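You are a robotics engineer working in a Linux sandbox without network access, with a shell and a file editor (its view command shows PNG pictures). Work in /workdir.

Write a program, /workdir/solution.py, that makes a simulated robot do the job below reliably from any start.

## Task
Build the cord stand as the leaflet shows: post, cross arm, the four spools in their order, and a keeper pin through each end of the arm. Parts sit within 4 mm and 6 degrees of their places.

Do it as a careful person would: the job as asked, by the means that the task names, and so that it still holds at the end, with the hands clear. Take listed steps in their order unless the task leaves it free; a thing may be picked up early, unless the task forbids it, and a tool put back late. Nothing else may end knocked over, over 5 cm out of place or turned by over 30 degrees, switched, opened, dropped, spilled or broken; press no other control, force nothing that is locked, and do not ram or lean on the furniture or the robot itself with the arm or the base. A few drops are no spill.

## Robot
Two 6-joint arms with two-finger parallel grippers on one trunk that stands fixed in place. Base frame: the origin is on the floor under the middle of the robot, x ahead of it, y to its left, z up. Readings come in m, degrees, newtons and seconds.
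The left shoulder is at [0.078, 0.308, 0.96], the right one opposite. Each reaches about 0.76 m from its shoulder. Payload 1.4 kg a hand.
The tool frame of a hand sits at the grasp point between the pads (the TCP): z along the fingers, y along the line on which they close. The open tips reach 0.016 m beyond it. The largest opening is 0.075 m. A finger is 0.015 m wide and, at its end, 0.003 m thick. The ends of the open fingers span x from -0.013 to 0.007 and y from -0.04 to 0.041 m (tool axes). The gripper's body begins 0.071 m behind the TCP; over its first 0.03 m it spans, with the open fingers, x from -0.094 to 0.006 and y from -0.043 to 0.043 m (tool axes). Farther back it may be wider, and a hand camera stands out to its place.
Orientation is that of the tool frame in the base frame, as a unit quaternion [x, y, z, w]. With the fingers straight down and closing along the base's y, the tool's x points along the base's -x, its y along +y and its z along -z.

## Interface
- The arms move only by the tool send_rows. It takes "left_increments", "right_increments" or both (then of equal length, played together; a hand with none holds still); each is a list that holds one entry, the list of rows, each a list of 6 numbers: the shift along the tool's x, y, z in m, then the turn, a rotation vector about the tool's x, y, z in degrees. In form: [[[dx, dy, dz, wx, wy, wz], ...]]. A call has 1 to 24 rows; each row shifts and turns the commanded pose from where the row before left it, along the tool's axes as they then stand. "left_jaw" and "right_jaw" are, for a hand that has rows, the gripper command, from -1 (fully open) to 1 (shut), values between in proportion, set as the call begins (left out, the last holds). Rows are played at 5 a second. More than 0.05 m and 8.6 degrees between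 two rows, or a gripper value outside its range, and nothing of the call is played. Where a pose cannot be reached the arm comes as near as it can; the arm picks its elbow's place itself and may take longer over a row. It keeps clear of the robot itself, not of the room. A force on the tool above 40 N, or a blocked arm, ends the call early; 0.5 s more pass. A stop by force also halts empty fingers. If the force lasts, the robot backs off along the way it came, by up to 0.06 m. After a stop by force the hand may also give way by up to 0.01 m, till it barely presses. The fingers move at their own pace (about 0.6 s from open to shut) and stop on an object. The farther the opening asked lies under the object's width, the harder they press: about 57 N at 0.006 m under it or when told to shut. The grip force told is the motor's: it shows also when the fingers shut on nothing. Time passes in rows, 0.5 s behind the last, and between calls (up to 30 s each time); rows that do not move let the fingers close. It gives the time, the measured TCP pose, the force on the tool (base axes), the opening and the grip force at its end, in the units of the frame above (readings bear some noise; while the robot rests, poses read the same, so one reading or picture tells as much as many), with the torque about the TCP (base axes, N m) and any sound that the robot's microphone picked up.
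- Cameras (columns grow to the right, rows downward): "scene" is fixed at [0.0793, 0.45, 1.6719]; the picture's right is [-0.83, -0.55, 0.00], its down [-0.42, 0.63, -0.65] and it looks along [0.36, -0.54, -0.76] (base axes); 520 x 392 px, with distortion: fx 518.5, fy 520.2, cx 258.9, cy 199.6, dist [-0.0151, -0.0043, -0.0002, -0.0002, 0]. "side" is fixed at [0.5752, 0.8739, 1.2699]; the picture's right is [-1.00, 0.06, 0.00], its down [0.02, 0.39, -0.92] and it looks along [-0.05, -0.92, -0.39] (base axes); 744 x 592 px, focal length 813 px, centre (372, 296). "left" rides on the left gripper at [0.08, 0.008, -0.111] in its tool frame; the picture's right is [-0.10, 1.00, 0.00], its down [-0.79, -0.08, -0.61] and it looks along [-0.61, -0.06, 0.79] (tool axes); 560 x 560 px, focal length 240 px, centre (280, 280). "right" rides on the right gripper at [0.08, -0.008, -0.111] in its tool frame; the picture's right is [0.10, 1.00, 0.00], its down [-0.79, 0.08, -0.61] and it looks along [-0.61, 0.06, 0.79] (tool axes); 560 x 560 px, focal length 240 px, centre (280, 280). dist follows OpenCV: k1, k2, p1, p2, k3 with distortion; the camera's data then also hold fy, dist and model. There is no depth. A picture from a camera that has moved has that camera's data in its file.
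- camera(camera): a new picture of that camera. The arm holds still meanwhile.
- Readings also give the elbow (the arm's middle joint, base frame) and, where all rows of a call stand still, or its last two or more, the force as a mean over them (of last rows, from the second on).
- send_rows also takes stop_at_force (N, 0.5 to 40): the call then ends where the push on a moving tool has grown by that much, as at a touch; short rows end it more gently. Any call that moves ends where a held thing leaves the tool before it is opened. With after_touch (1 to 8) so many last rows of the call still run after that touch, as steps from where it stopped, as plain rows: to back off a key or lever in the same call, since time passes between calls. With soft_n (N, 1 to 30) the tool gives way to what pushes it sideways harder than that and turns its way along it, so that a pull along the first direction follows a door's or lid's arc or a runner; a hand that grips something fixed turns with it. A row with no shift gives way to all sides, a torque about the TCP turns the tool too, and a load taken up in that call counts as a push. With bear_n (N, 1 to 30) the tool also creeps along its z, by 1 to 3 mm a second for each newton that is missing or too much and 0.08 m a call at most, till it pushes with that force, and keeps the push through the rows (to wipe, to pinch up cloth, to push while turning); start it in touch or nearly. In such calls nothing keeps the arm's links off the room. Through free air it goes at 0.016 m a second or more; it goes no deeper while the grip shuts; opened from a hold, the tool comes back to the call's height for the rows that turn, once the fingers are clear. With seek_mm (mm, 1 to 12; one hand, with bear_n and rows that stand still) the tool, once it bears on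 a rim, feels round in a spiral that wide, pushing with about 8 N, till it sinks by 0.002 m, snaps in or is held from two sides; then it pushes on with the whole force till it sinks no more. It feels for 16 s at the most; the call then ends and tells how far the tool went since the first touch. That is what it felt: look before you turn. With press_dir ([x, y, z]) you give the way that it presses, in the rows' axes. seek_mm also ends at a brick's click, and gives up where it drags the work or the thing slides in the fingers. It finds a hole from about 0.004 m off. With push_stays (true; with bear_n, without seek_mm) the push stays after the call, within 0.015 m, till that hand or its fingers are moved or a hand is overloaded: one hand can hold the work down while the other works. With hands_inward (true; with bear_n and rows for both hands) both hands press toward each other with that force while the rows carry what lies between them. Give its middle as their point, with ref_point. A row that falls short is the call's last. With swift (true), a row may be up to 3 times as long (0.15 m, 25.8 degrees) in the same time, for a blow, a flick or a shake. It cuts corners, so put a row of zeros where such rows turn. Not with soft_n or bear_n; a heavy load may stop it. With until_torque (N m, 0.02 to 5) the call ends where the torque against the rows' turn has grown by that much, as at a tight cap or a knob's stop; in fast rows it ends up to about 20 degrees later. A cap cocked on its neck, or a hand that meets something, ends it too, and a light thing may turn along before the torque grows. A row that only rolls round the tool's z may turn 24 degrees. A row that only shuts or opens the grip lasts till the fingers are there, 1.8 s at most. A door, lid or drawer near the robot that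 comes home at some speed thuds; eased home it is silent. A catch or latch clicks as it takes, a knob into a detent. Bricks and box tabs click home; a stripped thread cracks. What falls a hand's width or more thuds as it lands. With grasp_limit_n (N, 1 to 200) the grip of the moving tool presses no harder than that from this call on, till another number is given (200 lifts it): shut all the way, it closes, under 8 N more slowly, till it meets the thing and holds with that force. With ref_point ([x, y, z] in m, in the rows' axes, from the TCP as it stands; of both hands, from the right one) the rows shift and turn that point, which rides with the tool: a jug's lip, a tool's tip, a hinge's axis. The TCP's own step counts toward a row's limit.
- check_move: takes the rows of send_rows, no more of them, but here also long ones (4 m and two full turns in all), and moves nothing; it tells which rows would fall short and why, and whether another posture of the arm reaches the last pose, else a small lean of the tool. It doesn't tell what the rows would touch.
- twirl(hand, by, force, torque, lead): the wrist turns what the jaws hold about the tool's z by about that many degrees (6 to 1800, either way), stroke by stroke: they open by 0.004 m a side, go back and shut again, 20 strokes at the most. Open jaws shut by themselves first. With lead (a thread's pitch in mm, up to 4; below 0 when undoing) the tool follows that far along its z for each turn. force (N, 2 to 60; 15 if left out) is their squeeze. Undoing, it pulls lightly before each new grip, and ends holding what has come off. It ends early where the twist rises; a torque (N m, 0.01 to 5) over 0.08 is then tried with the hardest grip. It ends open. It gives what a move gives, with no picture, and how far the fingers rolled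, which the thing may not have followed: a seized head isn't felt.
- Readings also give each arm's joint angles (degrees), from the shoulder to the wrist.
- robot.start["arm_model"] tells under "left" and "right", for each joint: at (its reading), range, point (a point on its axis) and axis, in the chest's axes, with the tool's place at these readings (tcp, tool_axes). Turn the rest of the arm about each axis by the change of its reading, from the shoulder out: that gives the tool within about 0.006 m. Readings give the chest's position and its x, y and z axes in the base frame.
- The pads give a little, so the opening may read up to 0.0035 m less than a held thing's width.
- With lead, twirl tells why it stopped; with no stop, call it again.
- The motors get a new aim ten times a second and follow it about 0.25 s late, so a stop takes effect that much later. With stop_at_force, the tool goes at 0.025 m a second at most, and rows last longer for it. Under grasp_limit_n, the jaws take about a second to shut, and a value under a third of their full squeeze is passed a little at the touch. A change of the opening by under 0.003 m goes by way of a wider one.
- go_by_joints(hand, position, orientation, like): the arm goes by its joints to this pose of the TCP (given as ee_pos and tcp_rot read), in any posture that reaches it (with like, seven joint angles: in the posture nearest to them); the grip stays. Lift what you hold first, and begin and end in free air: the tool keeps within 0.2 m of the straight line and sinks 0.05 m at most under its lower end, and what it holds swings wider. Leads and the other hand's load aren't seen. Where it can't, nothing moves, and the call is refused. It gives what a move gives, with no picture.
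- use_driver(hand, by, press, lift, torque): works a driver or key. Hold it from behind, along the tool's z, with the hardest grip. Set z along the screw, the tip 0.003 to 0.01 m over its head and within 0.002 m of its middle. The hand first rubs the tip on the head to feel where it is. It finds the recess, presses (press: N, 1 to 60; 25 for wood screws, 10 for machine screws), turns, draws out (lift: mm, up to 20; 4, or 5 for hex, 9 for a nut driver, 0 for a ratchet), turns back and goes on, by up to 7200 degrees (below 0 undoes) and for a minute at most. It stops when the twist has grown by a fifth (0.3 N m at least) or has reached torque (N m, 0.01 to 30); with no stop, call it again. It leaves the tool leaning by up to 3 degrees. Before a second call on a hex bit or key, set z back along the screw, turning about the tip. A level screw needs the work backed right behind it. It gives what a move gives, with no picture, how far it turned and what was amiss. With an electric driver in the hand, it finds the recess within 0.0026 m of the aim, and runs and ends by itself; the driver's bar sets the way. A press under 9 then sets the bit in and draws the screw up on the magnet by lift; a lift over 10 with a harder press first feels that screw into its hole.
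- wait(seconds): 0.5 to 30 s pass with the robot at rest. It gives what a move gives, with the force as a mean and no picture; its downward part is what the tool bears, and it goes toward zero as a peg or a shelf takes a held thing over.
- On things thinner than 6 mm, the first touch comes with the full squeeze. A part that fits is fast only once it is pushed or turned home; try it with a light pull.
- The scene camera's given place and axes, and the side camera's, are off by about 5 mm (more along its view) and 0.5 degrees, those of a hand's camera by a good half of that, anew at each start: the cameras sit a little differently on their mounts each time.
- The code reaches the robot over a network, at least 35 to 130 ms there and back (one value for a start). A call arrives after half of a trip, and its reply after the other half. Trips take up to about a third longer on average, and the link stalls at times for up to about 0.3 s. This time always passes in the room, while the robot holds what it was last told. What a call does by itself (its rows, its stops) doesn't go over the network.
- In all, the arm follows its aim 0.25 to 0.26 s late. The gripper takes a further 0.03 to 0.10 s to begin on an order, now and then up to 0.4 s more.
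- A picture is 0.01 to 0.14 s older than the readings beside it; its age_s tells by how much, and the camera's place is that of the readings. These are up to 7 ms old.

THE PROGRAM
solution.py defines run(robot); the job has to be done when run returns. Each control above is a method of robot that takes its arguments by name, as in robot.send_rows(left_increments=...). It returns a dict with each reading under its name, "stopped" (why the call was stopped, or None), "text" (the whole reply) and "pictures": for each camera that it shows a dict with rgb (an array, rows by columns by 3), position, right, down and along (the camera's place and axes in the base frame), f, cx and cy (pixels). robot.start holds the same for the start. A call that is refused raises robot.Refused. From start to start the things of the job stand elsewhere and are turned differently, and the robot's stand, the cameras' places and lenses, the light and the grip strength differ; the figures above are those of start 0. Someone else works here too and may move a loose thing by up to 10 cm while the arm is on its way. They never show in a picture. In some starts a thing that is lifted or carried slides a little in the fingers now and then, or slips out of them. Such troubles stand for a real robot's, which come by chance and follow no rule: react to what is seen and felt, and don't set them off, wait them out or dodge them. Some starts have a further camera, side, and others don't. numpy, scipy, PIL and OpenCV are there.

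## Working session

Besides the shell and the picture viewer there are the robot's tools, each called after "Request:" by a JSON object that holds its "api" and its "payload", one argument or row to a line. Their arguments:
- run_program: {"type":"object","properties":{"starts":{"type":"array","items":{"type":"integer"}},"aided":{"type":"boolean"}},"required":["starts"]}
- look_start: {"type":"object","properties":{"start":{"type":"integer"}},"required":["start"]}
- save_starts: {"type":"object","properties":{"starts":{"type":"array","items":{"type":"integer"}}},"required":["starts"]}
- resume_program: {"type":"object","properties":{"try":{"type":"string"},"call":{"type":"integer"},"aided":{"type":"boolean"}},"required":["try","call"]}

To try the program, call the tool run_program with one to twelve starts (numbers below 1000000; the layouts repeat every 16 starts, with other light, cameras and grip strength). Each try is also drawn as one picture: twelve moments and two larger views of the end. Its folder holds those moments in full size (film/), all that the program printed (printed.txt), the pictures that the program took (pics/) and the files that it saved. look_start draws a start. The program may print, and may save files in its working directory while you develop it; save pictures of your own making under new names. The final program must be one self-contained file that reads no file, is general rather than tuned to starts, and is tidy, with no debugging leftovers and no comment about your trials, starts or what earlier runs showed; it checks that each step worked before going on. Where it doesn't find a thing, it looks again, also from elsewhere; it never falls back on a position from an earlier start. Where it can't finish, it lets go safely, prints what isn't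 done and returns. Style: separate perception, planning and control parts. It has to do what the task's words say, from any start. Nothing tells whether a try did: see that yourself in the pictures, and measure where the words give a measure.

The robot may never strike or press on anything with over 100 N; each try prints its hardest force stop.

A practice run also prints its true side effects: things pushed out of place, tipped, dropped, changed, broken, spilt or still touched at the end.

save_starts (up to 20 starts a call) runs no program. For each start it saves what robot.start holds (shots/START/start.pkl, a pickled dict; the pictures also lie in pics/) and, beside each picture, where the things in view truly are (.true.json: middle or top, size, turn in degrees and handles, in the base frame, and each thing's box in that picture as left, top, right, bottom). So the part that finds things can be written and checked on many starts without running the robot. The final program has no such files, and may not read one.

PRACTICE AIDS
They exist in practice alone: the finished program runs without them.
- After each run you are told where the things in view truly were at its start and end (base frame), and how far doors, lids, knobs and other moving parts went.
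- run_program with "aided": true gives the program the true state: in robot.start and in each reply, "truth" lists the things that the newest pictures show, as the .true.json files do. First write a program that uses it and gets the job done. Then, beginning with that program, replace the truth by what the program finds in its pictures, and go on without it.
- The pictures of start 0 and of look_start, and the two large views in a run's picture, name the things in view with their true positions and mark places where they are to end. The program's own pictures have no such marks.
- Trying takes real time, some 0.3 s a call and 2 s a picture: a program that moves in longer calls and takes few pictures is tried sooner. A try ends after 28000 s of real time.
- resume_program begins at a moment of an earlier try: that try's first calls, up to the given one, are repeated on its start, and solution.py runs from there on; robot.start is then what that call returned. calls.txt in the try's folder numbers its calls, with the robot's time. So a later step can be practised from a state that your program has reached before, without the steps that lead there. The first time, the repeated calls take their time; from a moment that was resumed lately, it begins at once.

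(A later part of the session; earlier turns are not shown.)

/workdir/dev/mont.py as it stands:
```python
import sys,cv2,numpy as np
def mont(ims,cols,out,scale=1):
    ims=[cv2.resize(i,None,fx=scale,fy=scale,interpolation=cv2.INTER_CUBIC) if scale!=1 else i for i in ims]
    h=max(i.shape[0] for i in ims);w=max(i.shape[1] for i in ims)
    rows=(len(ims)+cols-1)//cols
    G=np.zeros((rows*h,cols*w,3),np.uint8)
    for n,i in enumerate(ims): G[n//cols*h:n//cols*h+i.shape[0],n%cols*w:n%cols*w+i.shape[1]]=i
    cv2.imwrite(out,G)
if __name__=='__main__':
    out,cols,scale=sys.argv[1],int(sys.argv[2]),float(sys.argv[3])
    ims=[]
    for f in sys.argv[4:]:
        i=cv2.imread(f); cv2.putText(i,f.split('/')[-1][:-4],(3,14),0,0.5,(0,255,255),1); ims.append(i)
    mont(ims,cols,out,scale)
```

View /workdir/v/a.png

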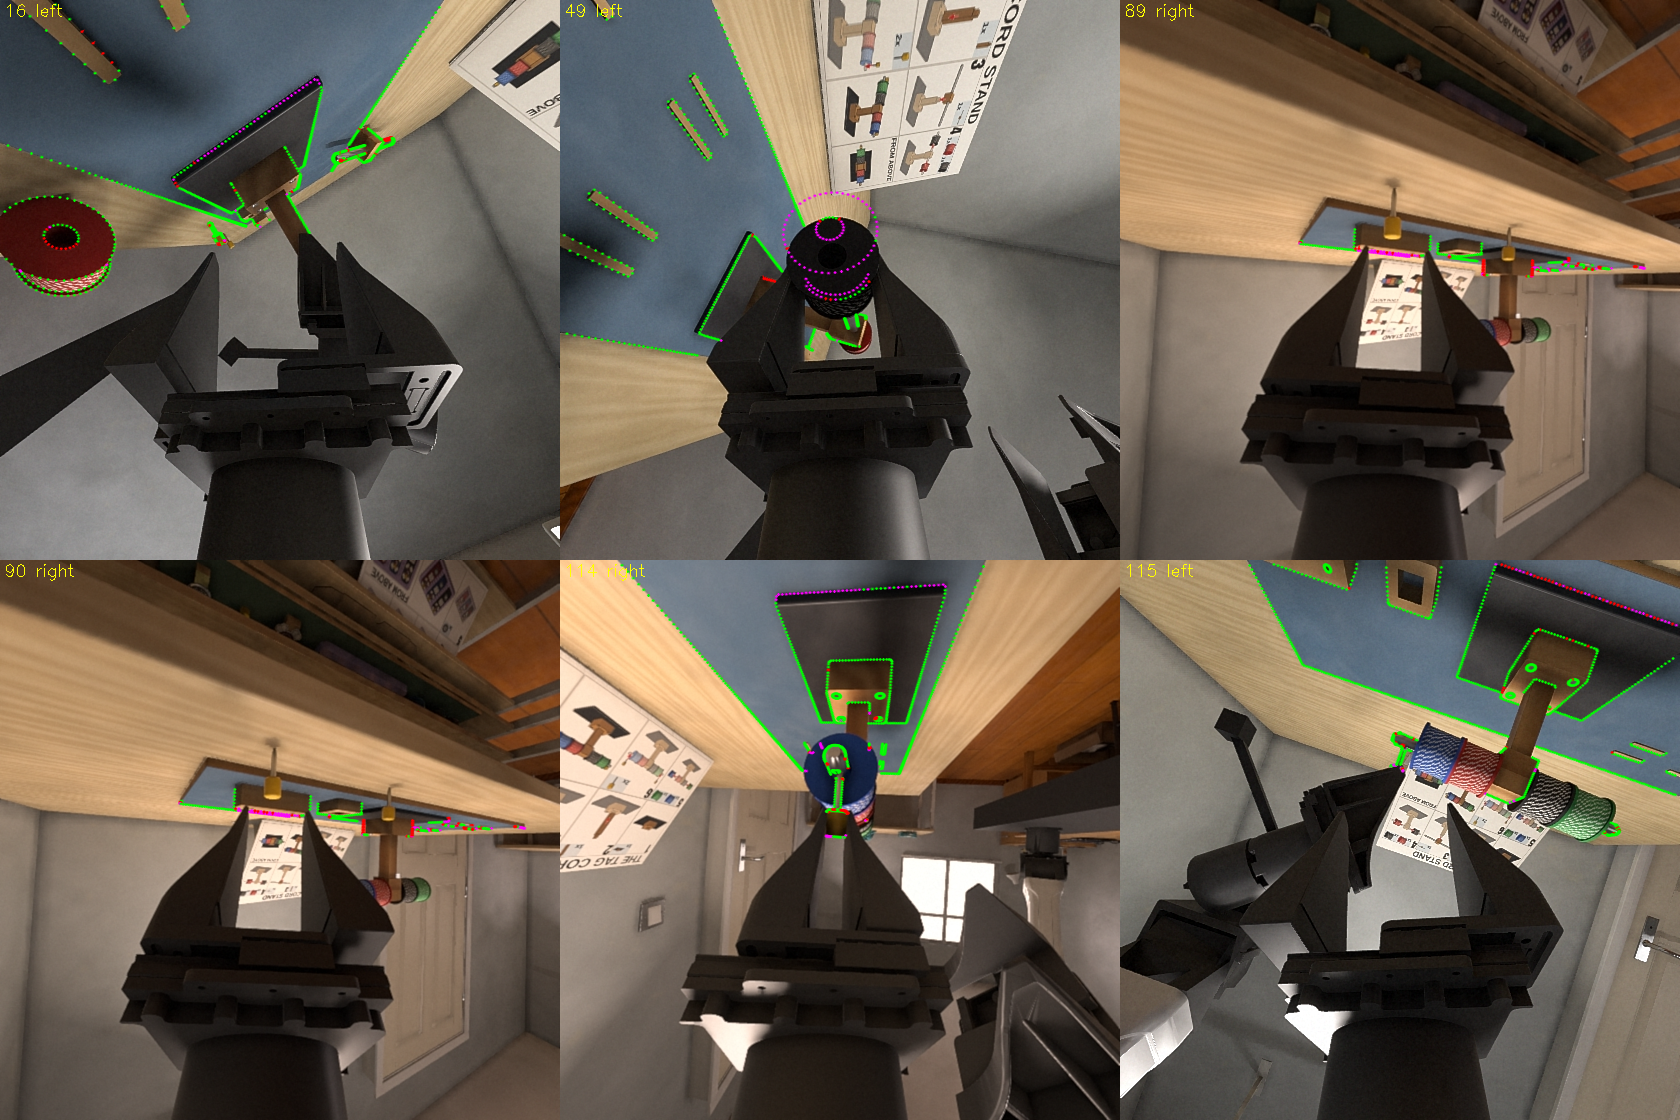

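View /workdir/v/ov.png

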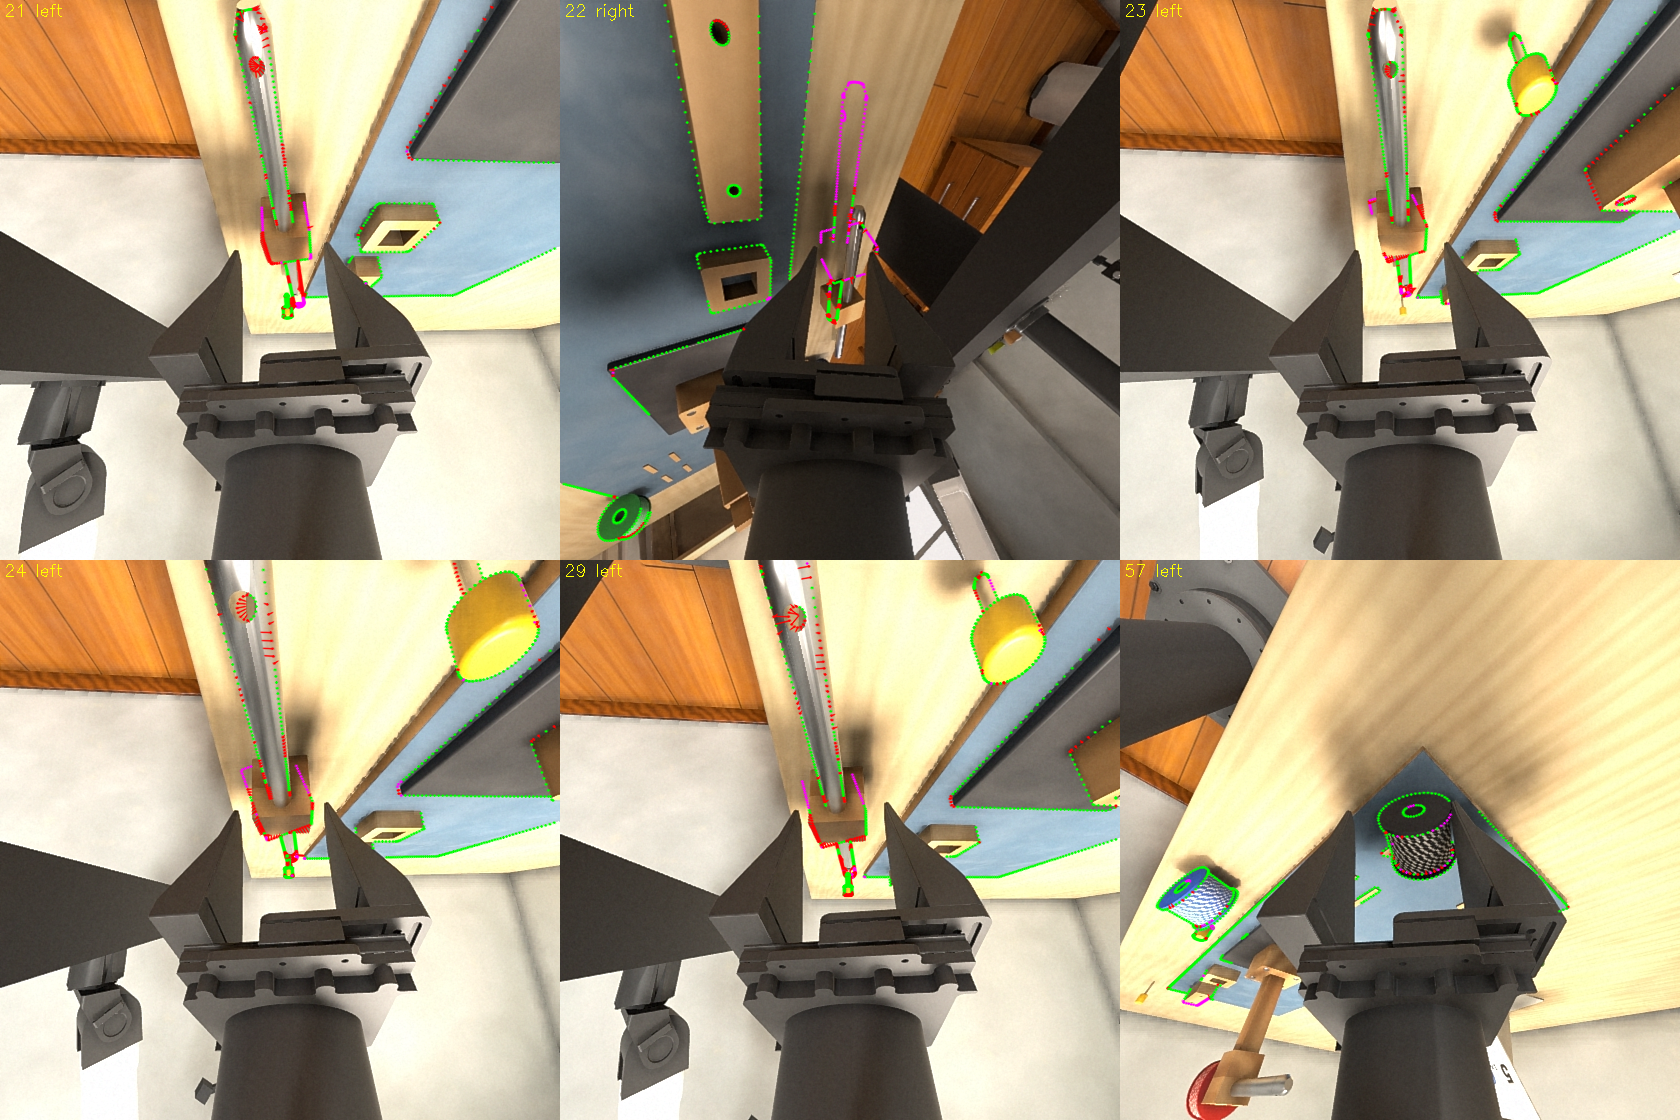

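```bash
cd /workdir; ls -l --time-style=full-iso runs/011_start43/pics | sed -n '2p;$p'; ls -l --time-style=full-iso runs/011_start50/pics | sed -n '2p;$p'; python dev/ov.py 011_start43 108,280,250,70 109,280,200,70 111,280,200,70 113,280,200,70 115,280,200,70 116,280,250,70 117,280,250,140 119,280,250,140 120,280,250,70 121,280,250,140 129,280,200,70 131,280,200,70
```

```text
-rw-r--r-- 1 agent agent    195 1970-01-01 00:00:00.000000000 +0000 000_left.json
-rw-r--r-- 1 agent agent 420079 1970-01-01 00:00:00.000000000 +0000 503_right.png
-rw-r--r-- 1 agent agent    197 1970-01-01 00:00:00.000000000 +0000 000_left.json
-rw-r--r-- 1 agent agent 454826 1970-01-01 00:00:00.000000000 +0000 987_right.png
```

View /workdir/v/ov.png

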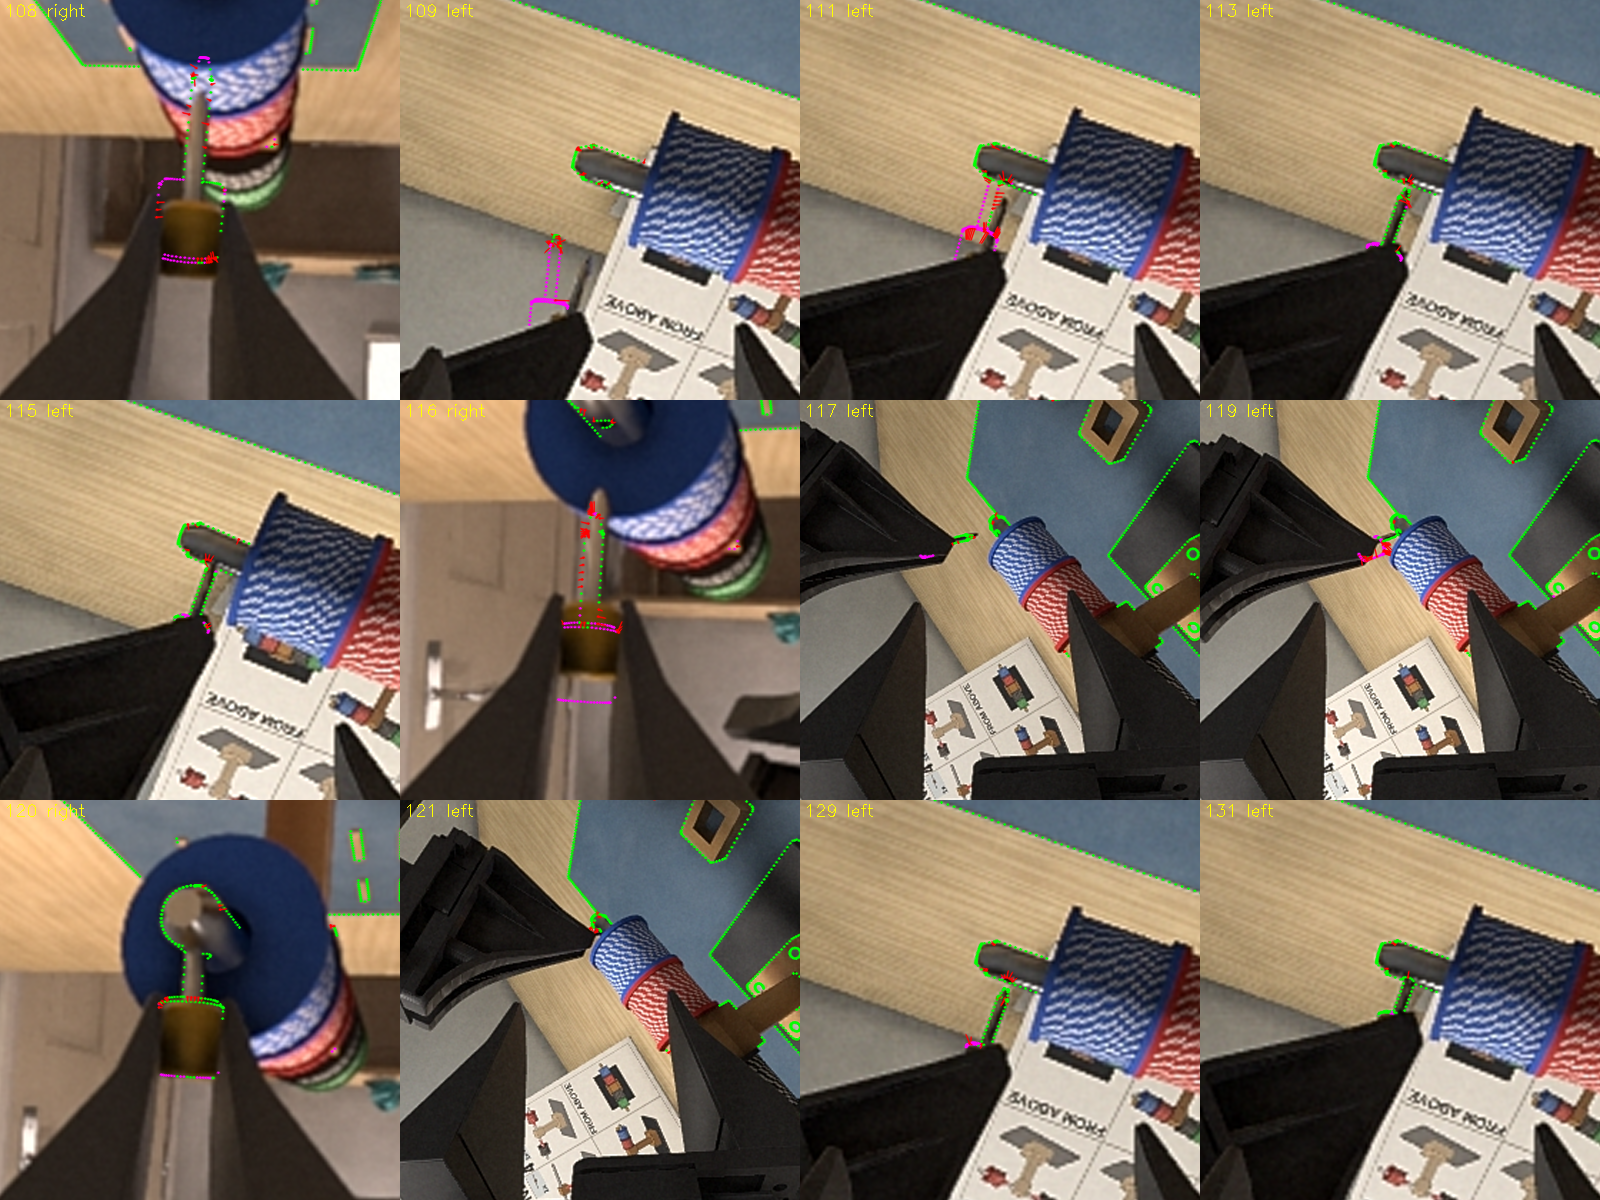

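```bash
cd /workdir; cat src/g_plan.py
```

```text
# ============================================================================
# PLANNING
# ============================================================================

class Seat:
    """Where a part belongs on the thing that carries it. It goes in along the seat's -z.

    Measures in mm: tip is how far the part's leading point lies before its frame, depth how far
    that point goes in, let_go how far out the part is left to drop home, slack how exactly it has
    to meet the mouth, and lift how much too high it is best brought. force (N) pushes it home.
    play is the covariance of its pose once it is in.
    """

    def __init__(self, name, parts, base, T, tip, depth, slack, play, force=0, let_go=0, lift=0):
        self.name, self.parts, self.base, self.T, self.play, self.force = name, parts, base, T, play, force
        self.tip, self.depth, self.slack = -tip * MM * EZ, depth * MM, slack * MM
        self.let_go, self.lift = let_go * MM, lift * MM

    def goal(self, out=0.0, square=False):
        """The part's pose in the world while it is still so far out; square: with the base's play taken out."""
        base = self.base.world()
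        if square and isinstance(self.base, Part):
            base = pose(self.base.seat.goal(square=True)[:3, :3], base[:3, 3])
        return base @ self.T @ shift(z=out)

    def tenant(self):
        """The part that is built in here, if any."""
        return next((part for part in self.parts if part.state == "built" and part.seat is self), None)

    def filled(self):
        """Whether a part sits in here, and all the way."""
        return self.tenant() is not None and gap(self.T, self.tenant().T)[2] < 2.2 * MM


def spool_seat(world, spool, end, rank):
    """The end is +1 for the robot's left; the rank counts the spools between this one and the hub."""
    middle = HUB_HALF + SPOOL_HALF * (1 + 2 * rank)
    T = shift(end * middle * MM, 0, ROD_HEIGHT * MM) @ turn(1, 90 * end)
    return Seat(spool.name, [spool], world.arm, T, SPOOL_HALF, ROD_END + SPOOL_HALF - middle, 1.2,
                spread(1, 1, 1.5, 1.5, 1.5, 1), force=1, lift=0.8)


def pin_seat(world, side):
    T = shift(SIDES[side] * PIN_HOLE * MM, 0, (ROD_HEIGHT + ROD_RADIUS + HEAD_HALF) * MM)
    return Seat(side + " keeper pin", world.pins, world.arm, T, PIN_TIP, PIN_TIP - HEAD_HALF, 0.6,
                spread(0.7, 0.7, 1.5, 2, 2, 1), let_go=12)


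def leaflet_seats(world):
    """The seats in the order in which the leaflet fills them."""
    red, black, blue, green = world.spools
    return [Seat("post", [world.post], world.foot, shift(z=PLATE_TOP * MM), 0, FOOT_TOP - PLATE_TOP, 0.8,
                 spread(0.3, 0.3, 0.5, 0.7, 0.7, 0.8), force=6),
            Seat("cross arm", [world.arm], world.post, shift(z=POST_SHOULDER * MM) @ turn(2, 90), 0,
                 POST_TOP - POST_SHOULDER, 1.0, spread(1, 1, 0.7, 1, 1.3, 2), force=6),
            spool_seat(world, red, -1, 0), spool_seat(world, black, 1, 0),
            spool_seat(world, blue, -1, 1), spool_seat(world, green, 1, 1),
            pin_seat(world, "right"), pin_seat(world, "left")]


def levelled(kind, T):
    """A round part's pose, spun so that its y is level."""
    return T @ pose(spin(2, np.arctan2(T[2, 1], T[2, 0]))) if kind.round and abs(T[2, 2]) < 0.9 else T


def nearest_twin(kind, T, like):
    """The pose that looks the same as T and is turned least from like."""
    twins = T @ kind.twins
    T = twins[np.einsum("kij,ij->k", twins[:, :3, :3], like[:3, :3]).argmax()]
    return T @ pose(spin(2, gap(T, like)[5])) if kind.round else T


# ----------------------------------------------------------------------------
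# Grips
# ----------------------------------------------------------------------------

def finger_probes(opening):
    return np.vstack([FINGER_SHAPES[k].probes + k * opening / 2 * EY for k in (1, -1)])


HAND_PROBES = np.vstack([PALM.probes, CAMERA.probes])
HAND_CORNERS = np.vstack([PALM.corners, CAMERA.corners])


class Grips:
    """Poses of the tool in a part's frame, with their widths and costs. Some serve only to carry."""

    def __init__(self, kind):
        rows = [(frame @ turn(1, 180 + tilt) @ pose(p=-np.array(pad) * MM), width * MM, cost, fits)
                for frame, tilt, pad, width, cost, fits in getattr(self, "_" + kind.name)()]
        rows = [row for row in rows if self._clear(kind.shape, *row[:2])]
        self.T, self.width, self.cost, self.fits = (np.array(column) for column in zip(*rows))

    def with_one_more(self, T, width):
        more = copy.copy(self)
        more.T, more.width = np.vstack([self.T, T[None]]), np.append(self.width, width)
        more.cost, more.fits = np.append(self.cost, 0), np.append(self.fits, True)
        return more

    @staticmethod
    def _clear(shape, T, width):
        return (shape.distance(apply(T, finger_probes(width + 6 * MM))).min() > 0.5 * MM
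                and shape.distance(apply(T, HAND_PROBES)).min() > 10 * MM)

    @staticmethod
    def _post():
        for height, tilt in itertools.product((72, 90), range(-120, 121, 15)):
            yield shift(z=height * MM), tilt, (-2, 0, 0), 2 * POST_HALF, abs(tilt) / 150, True

    @staticmethod
    def _arm():
        for roll, tilt in itertools.product((0, 90, 180, 270), range(-45, 46, 15)):
            width = HUB_TOP if roll % 180 else 2 * HUB_HALF
            yield shift(z=20 * MM) @ turn(0, roll), tilt, (-2, 0, 2), width, abs(tilt) / 150, roll == 0
        for x, roll, tilt in itertools.product((-36, 36), range(0, 360, 15), (-30, -15, 0, 15, 30)):
            frame = shift(x * MM, 0, ROD_HEIGHT * MM) @ turn(0, roll)
            yield frame, tilt, (-1, 0, 5), 2 * ROD_RADIUS, 1.5, True

    @staticmethod
    def _spool():
        for tilt in range(0, 180, 10):
            yield np.eye(4), tilt, (-3.5, 0, 2), 2 * CORD_RADIUS, abs(tilt - 90) / 120, True
        for depth, cost in ((-4, 0.5), (14, 1.5)):
            yield turn(0, 90), 0, (-2, 0, depth), 2 * SPOOL_HALF, cost, False

    @staticmethod
    def _pin():
        """By the head, or by the shaft. If the pin lies, the pads reach only a little past its axis."""
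        tip, _, half_width, _ = FINGER[-1]
        for tilt in range(0, 360, 10):
            yield np.eye(4), tilt, (0, 0, 6), 2 * HEAD_RADIUS, 0.0, True
            along, across = np.cos(tilt * DEG), np.sin(tilt * DEG)
            for up, past, cost in ((0, 5, 0.2), (3, 5, 0.5), (-20, 4, 2.5)) if abs(across) > 0.6 else ():
                end = np.array([(half_width * abs(along) - past) * np.sign(across), 0,
                                up - 1.3 * half_width * abs(across) * along])
                width = 2 * (HEAD_RADIUS if up >= 0 else SHAFT_RADIUS)
                yield pose(p=end * MM), tilt, (0, 0, tip), width, cost + along ** 2, up >= 0


# ----------------------------------------------------------------------------
# Room to move
# ----------------------------------------------------------------------------

TRUNK = Node(np.eye(4), None, block_shape((-200, 150, 420, 780, 905)))
WIDEST = 0.075
FLOOR_EASE = 4.5


def clearances(points, obstacles, floor_ease=1.0, limit=0.025):
    """For each list of points, the least distance to the obstacles."""
    flat = points.reshape(-1, 3)
    each = [thing.shape.distance(apply(inv(thing.world()), flat), limit, floor_ease) for thing in obstacles]
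    return np.min(each, 0).reshape(points.shape[:-1]).min(-1)


def clearance(points, obstacles, floor_ease=1.0):
    return clearances(points, obstacles, floor_ease).min()


class Space:
    """The room that some obstacles leave to one arm; ease is added to the clearances."""

    def __init__(self, body, obstacles, ease=0.0):
        self.body, self.model, self.obstacles, self.ease = body, body.model, obstacles, ease

    def joints(self, poses):
        """The joint angles for tool poses, or None if one of them is out of reach."""
        q = self.model.ik(poses)
        return q if self.model.margin(q).min() > 2.5 * DEG else None

    def arm_room(self, q):
        """Least clearance of the links, the palm and the camera, whose shapes are rough."""
        _, fore, wrist, tool = self.model.frames(q)
        points = np.concatenate([apply(fore, LINKS[1].probes), apply(wrist, LINKS[2].probes),
                                 apply(tool, HAND_PROBES)], -2)
        return clearance(points, self.obstacles) - 8 * MM + 2 * self.ease

    def finger_room(self, poses, opening):
        """Least clearance of the fingers, which may come nearer to a floor than to other things."""
        return clearance(apply(poses, finger_probes(opening)), self.obstacles, FLOOR_EASE) + self.ease

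    def room(self, q, opening):
        """Least clearance of the whole arm and of what it holds."""
        tool, held = self.model.fk(q), self.body.held
        least = min(self.arm_room(q), clearance(apply(tool, finger_probes(opening)), self.obstacles))
        if held is not None:
            least = min(least, clearance(apply(tool @ held.T, held.shape.probes), self.obstacles))
        return least

    def _between(self, a, b):
        """Postures on the way from a to b, about 20 mm apart for the hand."""
        A, B = self.model.fk(np.array([a, b]))
        x = gap(A, B)
        count = int(max((norm(x[:3]) + 0.12 * norm(x[3:])) / 0.02, np.abs(b - a).max() / (4 * DEG))) + 2
        return np.linspace(a, b, count)

    def raised(self, q, height):
        """A posture so much higher, drawn back toward the shoulder if need be."""
        T = self.model.fk(q)
        inward = unit((self.body.chain.base - T[:3, 3]) * (1, 1, 0))
        for back in (0, 0.3, 0.7, 1.2):
            higher = self.joints(moved(T, height * (EZ + back * inward)))
            if higher is not None:
                return higher
        return q

    def route(self, goal, opening):
        """Postures from the present one to a goal, clear of everything; None if there is no way."""
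        start = self.body.q
        ends = [(self.model.fk(q)[:3, 3], self.room(q, opening)) for q in (start, goal)]

        def free(path):
            places = self.model.fk(path)[:, :3, 3]
            need = np.min([room - 2 * MM + 0.12 * norm(places - end) for end, room in ends], 0).clip(None, 12 * MM)
            return self.model.margin(path).min() >= min(self.model.margin(start), 0) and all(
                self.room(path[k:k + 3], opening) >= need[k:k + 3].min() for k in range(0, len(path), 3))

        random = np.random.default_rng(2)
        heights = sorted(itertools.product((0, 0.04, 0.09, 0.15, 0.22), repeat=2), key=sum)
        for attempt, (first, last) in enumerate(heights * 3):
            stops = [start, self.raised(start, first), self.raised(goal, last), goal]
            if attempt >= len(heights):
                stops.insert(2, self.raised((stops[1] + stops[2]) / 2 + random.normal(0, 15 * DEG, 6), 0.08))
            path = np.vstack([start] + [self._between(a, b)[1:] for a, b in zip(stops, stops[1:])
                                        if np.abs(a - b).max() > 0.1 * DEG] + [goal])
            if free(path):
                return path
        return None


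def strain(margin):
    """The cost of working near a joint's limit."""
    return np.where(margin > 3 * DEG, np.maximum(1 - margin / (20 * DEG), 0) ** 2 * 2, np.inf)


def crowding(room, least, plenty, price=3):
    """The cost of a small clearance."""
    return np.inf if room < least else price * max((plenty - room) / (plenty - least), 0) ** 2


class Visit:
    """How the open hand gets to and from a tool pose: the way it backs off, and its opening."""

    def __init__(self, tool, away, opening, cost):
        self.tool, self.away, self.opening, self.cost = tool, away, opening, cost


class Leg:
    """One carry of a part by one hand, to a resting place or to its seat."""

    def __init__(self, body, width, take, give, source, target, final, cost):
        self.body, self.width, self.take, self.give = body, width, take, give
        self.source, self.target, self.final, self.cost = source, target, final, cost


STAND_OFF, LIFT, HOVER, GRAZE = 0.055, 0.045, 0.012, 0.3 * MM


def visit_part(space, tool, width, part):
    """The best way for the open hand to and from a part (a node) that it grips at this pose."""
    best = Visit(tool, ORIGIN, width, np.inf)
    for up in (0, 0.5, 2):
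        away = unit(up * EZ - tool[:3, 2]) * STAND_OFF
        poses = moved(tool, np.linspace(0, 1, 8)[:, None] * away)
        q = space.joints(poses)
        if q is None or best.cost < 0.1 * up:
            continue
        cost = crowding(Space(space.body, space.obstacles + [part], space.ease).arm_room(q[::2]), 0, 12 * MM) + 0.1 * up
        for spare, price in ((20 * MM, 0), (13 * MM, 0.3), (8 * MM, 1.0), (5 * MM, 2.0)):
            if cost + price < best.cost:
                total = cost + price + crowding(space.finger_room(poses, width + spare), GRAZE, 6 * MM, 6)
                if total < best.cost:
                    best = Visit(tool, away, width + spare, total)
    return best


def visit_rest(space, tool, width, part):
    """Taking a part from where it lies, or putting it there."""
    poses = moved(tool, np.linspace(0, LIFT, 5)[:, None] * EZ)
    q = space.joints(poses)
    if q is None or space.finger_room(poses, width) < GRAZE or space.arm_room(q[::2]) < 0:
        return Visit(tool, ORIGIN, width, np.inf)
    return visit_part(space, tool, width, part)


def visit_seat(space, tool, width, part, seat):
    """Putting a part into its seat."""
    poses = moved(tool, np.linspace(seat.let_go, seat.depth + HOVER, 12)[:, None] * seat.goal()[:3, 2])
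    q = space.joints(poses)
    cost = np.inf if q is None else crowding(space.finger_room(poses, width), 1 * MM, 4 * MM)
    if cost < np.inf:
        cost += crowding(space.arm_room(q), 2 * MM, 15 * MM) + strain(space.model.margin(q).min())
    if cost == np.inf:
        return Visit(tool, ORIGIN, width, np.inf)
    visit = visit_part(space, poses[0], width, part)
    visit.cost += cost
    return visit


class WaySearch:
    """The cheapest way of a part to its seat, over places, hands and grips.

    Place 0 is where the part lies, place 1 its seat, and the rest are places to put it down
    between two legs. Costs are guessed for all choices and worked out only along the best way.
    now are the obstacles at present, later those when the part's turn has come.
    """

    STOP_COST = 3.0

    def __init__(self, planner, part, seat, now, later):
        self.planner, self.part, self.seat = planner, part, seat
        self.obstacles = (now, later, now + [thing for thing in later if thing not in now])
        self.bodies, self.grips = list(planner.bodies.values()), planner.grips[part.kind.name]
        self.places, self.visits, self.ease = [levelled(part.kind, part.world()), seat.goal()], {}, 0.0
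        for hand, body in enumerate(self.bodies):
            if body.held is part:
                self.visits[0, hand, len(self.grips.T), 0] = Visit(body.tool.T, ORIGIN, body.opening, 0.0)
                self.grips, self.ease = self.grips.with_one_more(inv(part.T), body.opening + 1 * MM), 1.5 * MM
        into_seat = self._guess(seat.goal(seat.let_go), later)
        into_seat[:, ~self.grips.fits] = np.inf
        self.costs = np.stack([self._guess(self.places[0], now) + (np.inf if self.visits else 0), into_seat])
        for key in self.visits:
            self.costs[key] = 0

    def _guess(self, place, obstacles):
        """For each hand, grip and twin: the cost by reach and by room at the gripping pose alone."""
        tools = place @ self.part.kind.twins @ self.grips.T[:, None]
        costs = np.full((len(self.bodies),) + tools.shape[:2], np.inf)
        some = tools[..., 2, 2] < 0.35
        for hand, body in enumerate(self.bodies):
            costs[hand][some] = strain(body.model.margin(body.model.ik(tools[some])))
        for width in np.unique(self.grips.width):
            some = (costs.min(0) < np.inf) & (self.grips.width == width)[:, None]
            if some.any():
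                fingers = np.vstack([FINGER_SHAPES[k].corners + k * (width / 2 + 2.5 * MM) * EY for k in (1, -1)])
                tight = clearances(apply(tools[some], fingers), obstacles, FLOOR_EASE, 5 * MM) < GRAZE - self.ease
                tight |= clearances(apply(tools[some], HAND_CORNERS), obstacles, 1.0, 10 * MM) < 8 * MM - 2 * self.ease
                costs[:, some] += np.where(tight, np.inf, 0)
        return costs

    def _add_resting_places(self):
        places = self.planner.resting_places(self.part, self.obstacles[2])
        floors = self.planner.world.furniture()
        self.costs = np.stack(list(self.costs) + [self._guess(T, floors) for T in places])
        self.places += places

    def _work_out(self, place, hand, grip, twin):
        node = Node(self.places[place] @ self.part.kind.twins[twin], None, self.part.shape)
        space = Space(self.bodies[hand], self.obstacles[min(place, 2)], self.ease)
        arguments = space, node.T @ self.grips.T[grip], self.grips.width[grip], node
        visit = visit_seat(*arguments, self.seat) if place == 1 else visit_rest(*arguments)
        self.visits[place, hand, grip, twin] = visit
        self.costs[place, hand, grip, twin] += visit.cost
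        return visit.cost

    def _cheapest(self, stops):
        """The cost of the best way by present costs, and its visits as (place, hand, grip, twin)."""
        least = self.costs.min(3).reshape(len(self.places), -1)
        carry = np.tile(self.grips.cost, len(self.bodies))
        ahead, choices = least[1] + carry, []
        for _ in range(stops):
            onward = least[2:] + ahead
            through = least[2:] + onward.min(1, keepdims=True)
            choices.append((through.argmin(0), onward.argmin(1)))
            ahead = through.min(0) + carry + self.STOP_COST
        holds, route = [(least[0] + ahead).argmin()], [0]
        for where, onward in reversed(choices):
            route.append(2 + where[holds[-1]])
            holds.append(onward[route[-1] - 2])
        route.append(1)
        keys = [(place, *divmod(hold, len(self.grips.cost))) for k, hold in enumerate(holds) for place in route[k:k + 2]]
        return (least[0] + ahead).min(), [(*key, self.costs[key].argmin()) for key in keys]

    def first_leg(self, stops=(0, 1, 2)):
        """The first leg of the best way with one of these numbers of stops, or None."""
        best, bound = None, np.inf
        for count in stops:
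            if bound <= self.STOP_COST * count + 0.5 or self.costs[:2].min((1, 2, 3)).max() == np.inf:
                break
            if count and len(self.places) == 2:
                self._add_resting_places()
            for _ in range(1500 if len(self.places) > 2 or not count else 0):
                total, keys = self._cheapest(count)
                fresh = sorted((key for key in keys if key not in self.visits), key=lambda key: key[0] > 1)
                if total >= bound:
                    break
                if not fresh:
                    best, bound = self._leg(*keys[:2], total), total
                    break
                for key in fresh:
                    if self._work_out(*key) > 0.5:
                        break
        return best

    def _leg(self, take, give, cost):
        twins = self.part.kind.twins
        place, hand, grip, twin = give
        return Leg(self.bodies[hand], self.grips.width[grip], self.visits[take], self.visits[give],
                   self.places[0] @ twins[take[3]], self.places[place] @ twins[twin], place == 1, cost)


class Planner:
    """Chooses hands, grips, resting places and viewpoints."""

    def __init__(self, world, bodies):
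        self.world, self.bodies, self.seats = world, bodies, leaflet_seats(world)
        self.grips = {part.kind.name: Grips(part.kind) for part in world.parts[:3] + world.pins[:1]}

    def obstacles(self, *but):
        """What stands on and around the table."""
        things = [thing for thing in self.world.things(*but) if thing not in self.world.with_state("held")]
        return things + [TRUNK] + [self.world.leaflet] * (self.world.leaflet is not None)

    def space(self, body):
        """The room that is there just now, with the other arm where it stands."""
        other = self.other(body)
        return Space(body, self.obstacles() + other.berth(other.q) + [other.held] * (other.held is not None))

    def other(self, body):
        return next(b for b in self.bodies.values() if b is not body)

    @contextlib.contextmanager
    def _foreseeing(self, seat):
        """Within this, the stand is built up to a seat. Gives the obstacles as they are at present."""
        saved = [(part, part.T, part.parent, part.state) for part in self.world.parts]
        present = {thing: thing for thing in self.obstacles()}
        for earlier in self.seats[:self.seats.index(seat)]:
            part = earlier.parts[0]
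            if len(earlier.parts) == 1 and part.state == "loose":
                present[part] = Node(part.T, None, part.shape)
                part.T, part.parent, part.state = earlier.T, earlier.base, "built"
        try:
            yield present
        finally:
            for part, *before in saved:
                part.T, part.parent, part.state = before

    def way(self, part, seat, stops=(0, 1, 2)):
        """The next leg for a part whose turn it is, or None."""
        obstacles = self.obstacles(part)
        return WaySearch(self, part, seat, obstacles, obstacles).first_leg(stops)

    def way_aside(self, part, only_if_shut_in=False):
        """A leg to a resting place for a part whose turn is yet to come, or None."""
        seat = next(seat for seat in self.seats if part in seat.parts and seat.tenant() is None)
        with self._foreseeing(seat) as present:
            now, later = [node for thing, node in present.items() if thing is not part], self.obstacles(part)
            in_turn = self.way(part, seat) if only_if_shut_in else None
            if in_turn is not None and in_turn.take.cost < 2:
                return None
            leg = WaySearch(self, part, seat, now, later).first_leg((1, 2))
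        return None if leg is None or in_turn is not None and in_turn.cost < leg.cost else leg

    def resting_places(self, part, obstacles):
        """Free, level places on the board and the poses in which the part can be left there."""
        world, random, places = self.world, np.random.default_rng(3), []
        others = [thing for thing in obstacles if thing not in (world.table, world.board)]
        choices = list(itertools.product((-0.09, -0.03, 0.03, 0.085), np.arange(-0.30, 0.31, 0.04),
                                         part.kind.rests[:part.kind.steady], range(0, 360, 30)))
        random.shuffle(choices)
        for x, y, rest, yaw in sorted(choices, key=lambda c: abs(c[1]) * random.uniform()):
            T = world.board.T @ shift(x, y) @ turn(2, yaw) @ rest.T
            points = apply(T, part.shape.probes)
            wider = points + 8 * MM * unit(points - points.mean(0))
            if np.abs(world.ground(wider) - world.board.T[2, 3]).max() < 1 * MM:
                T = world.set_down(T, part.shape)
                if clearance(apply(T, part.shape.probes), others) > 24 * MM:
                    places.append(T)
            if len(places) == 60:
                break
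        return places

    def viewpoint(self, body, points, distance, dislike, keep_off=()):
        """A posture from which the hand's camera sees some points, and its cost; (None, inf) if there is none.

        dislike gives the costs of lines of sight. keep_off are further obstacles, which hide nothing.
        """
        aim = unit(body.mount[:3, :3] @ (0, -0.33, 1))
        tools = pose(spin(2, np.arange(0, 360, 15)[:, None, None] * DEG)
                     @ spin(1, np.arange(102, 226, 12)[:, None] * DEG)
                     @ spin(2, np.arange(-90, 91, 30) * DEG)).reshape(-1, 4, 4)
        sights = tools[:, :3, :3] @ aim
        eyes = np.mean(points, 0) - distance * sights
        q = body.model.ik(moved(tools, eyes - apply(tools, body.mount[:3, 3])))
        costs = strain(body.model.margin(q)) + dislike(sights) + 0.15 * np.nan_to_num(norm(q - body.q))
        screens = self.obstacles() + self.other(body).pieces()
        space = Space(body, self.space(body).obstacles + list(keep_off))
        for k in np.argsort(costs)[:400]:
            if costs[k] == np.inf:
                break
            to = points - eyes[k]
            if (cast(screens, eyes[k], unit(to))[0] > norm(to) - 0.012).all() and space.room(q[k], body.opening) > 10 * MM:
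                return q[k], costs[k]
        return None, np.inf

    def watchpoint(self, body, holder, postures, points, axis):
        """Where a free hand can watch an insertion across the sight of the holder, who takes these postures.

        The plain board or table should lie behind what is watched.
        """
        own = unit(np.cross(axis, points[0] - holder.eye.world()[:3, 3]))
        swept = [piece for q in postures for piece in holder.berth(q)]
        board = self.world.board.T

        def dislike(sights):
            behind = points[0] + sights * (points[0, 2] - board[2, 3]) / np.maximum(-sights[:, 2:], 0.01)
            beyond = np.abs(apply(inv(board), behind)[:, :2]) - np.array(BOARD_HALF) * MM
            return (5 * (1 - norm(np.cross(own, np.cross(axis, sights)))) + 2 * (sights[:, 2] + 0.55) ** 2
                    + np.clip(beyond.max(1) / 0.08, 0, 1.2))

        best, least = None, np.inf
        for distance, price in ((0.21, 0), (0.26, 0.5), (0.33, 1.2)):
            if least > price + 0.5:
                q, cost = self.viewpoint(body, points, distance, dislike, swept)
                best, least = (q, cost + price) if cost + price < least else (best, least)
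        note("   watch cost", least)
        return best
```

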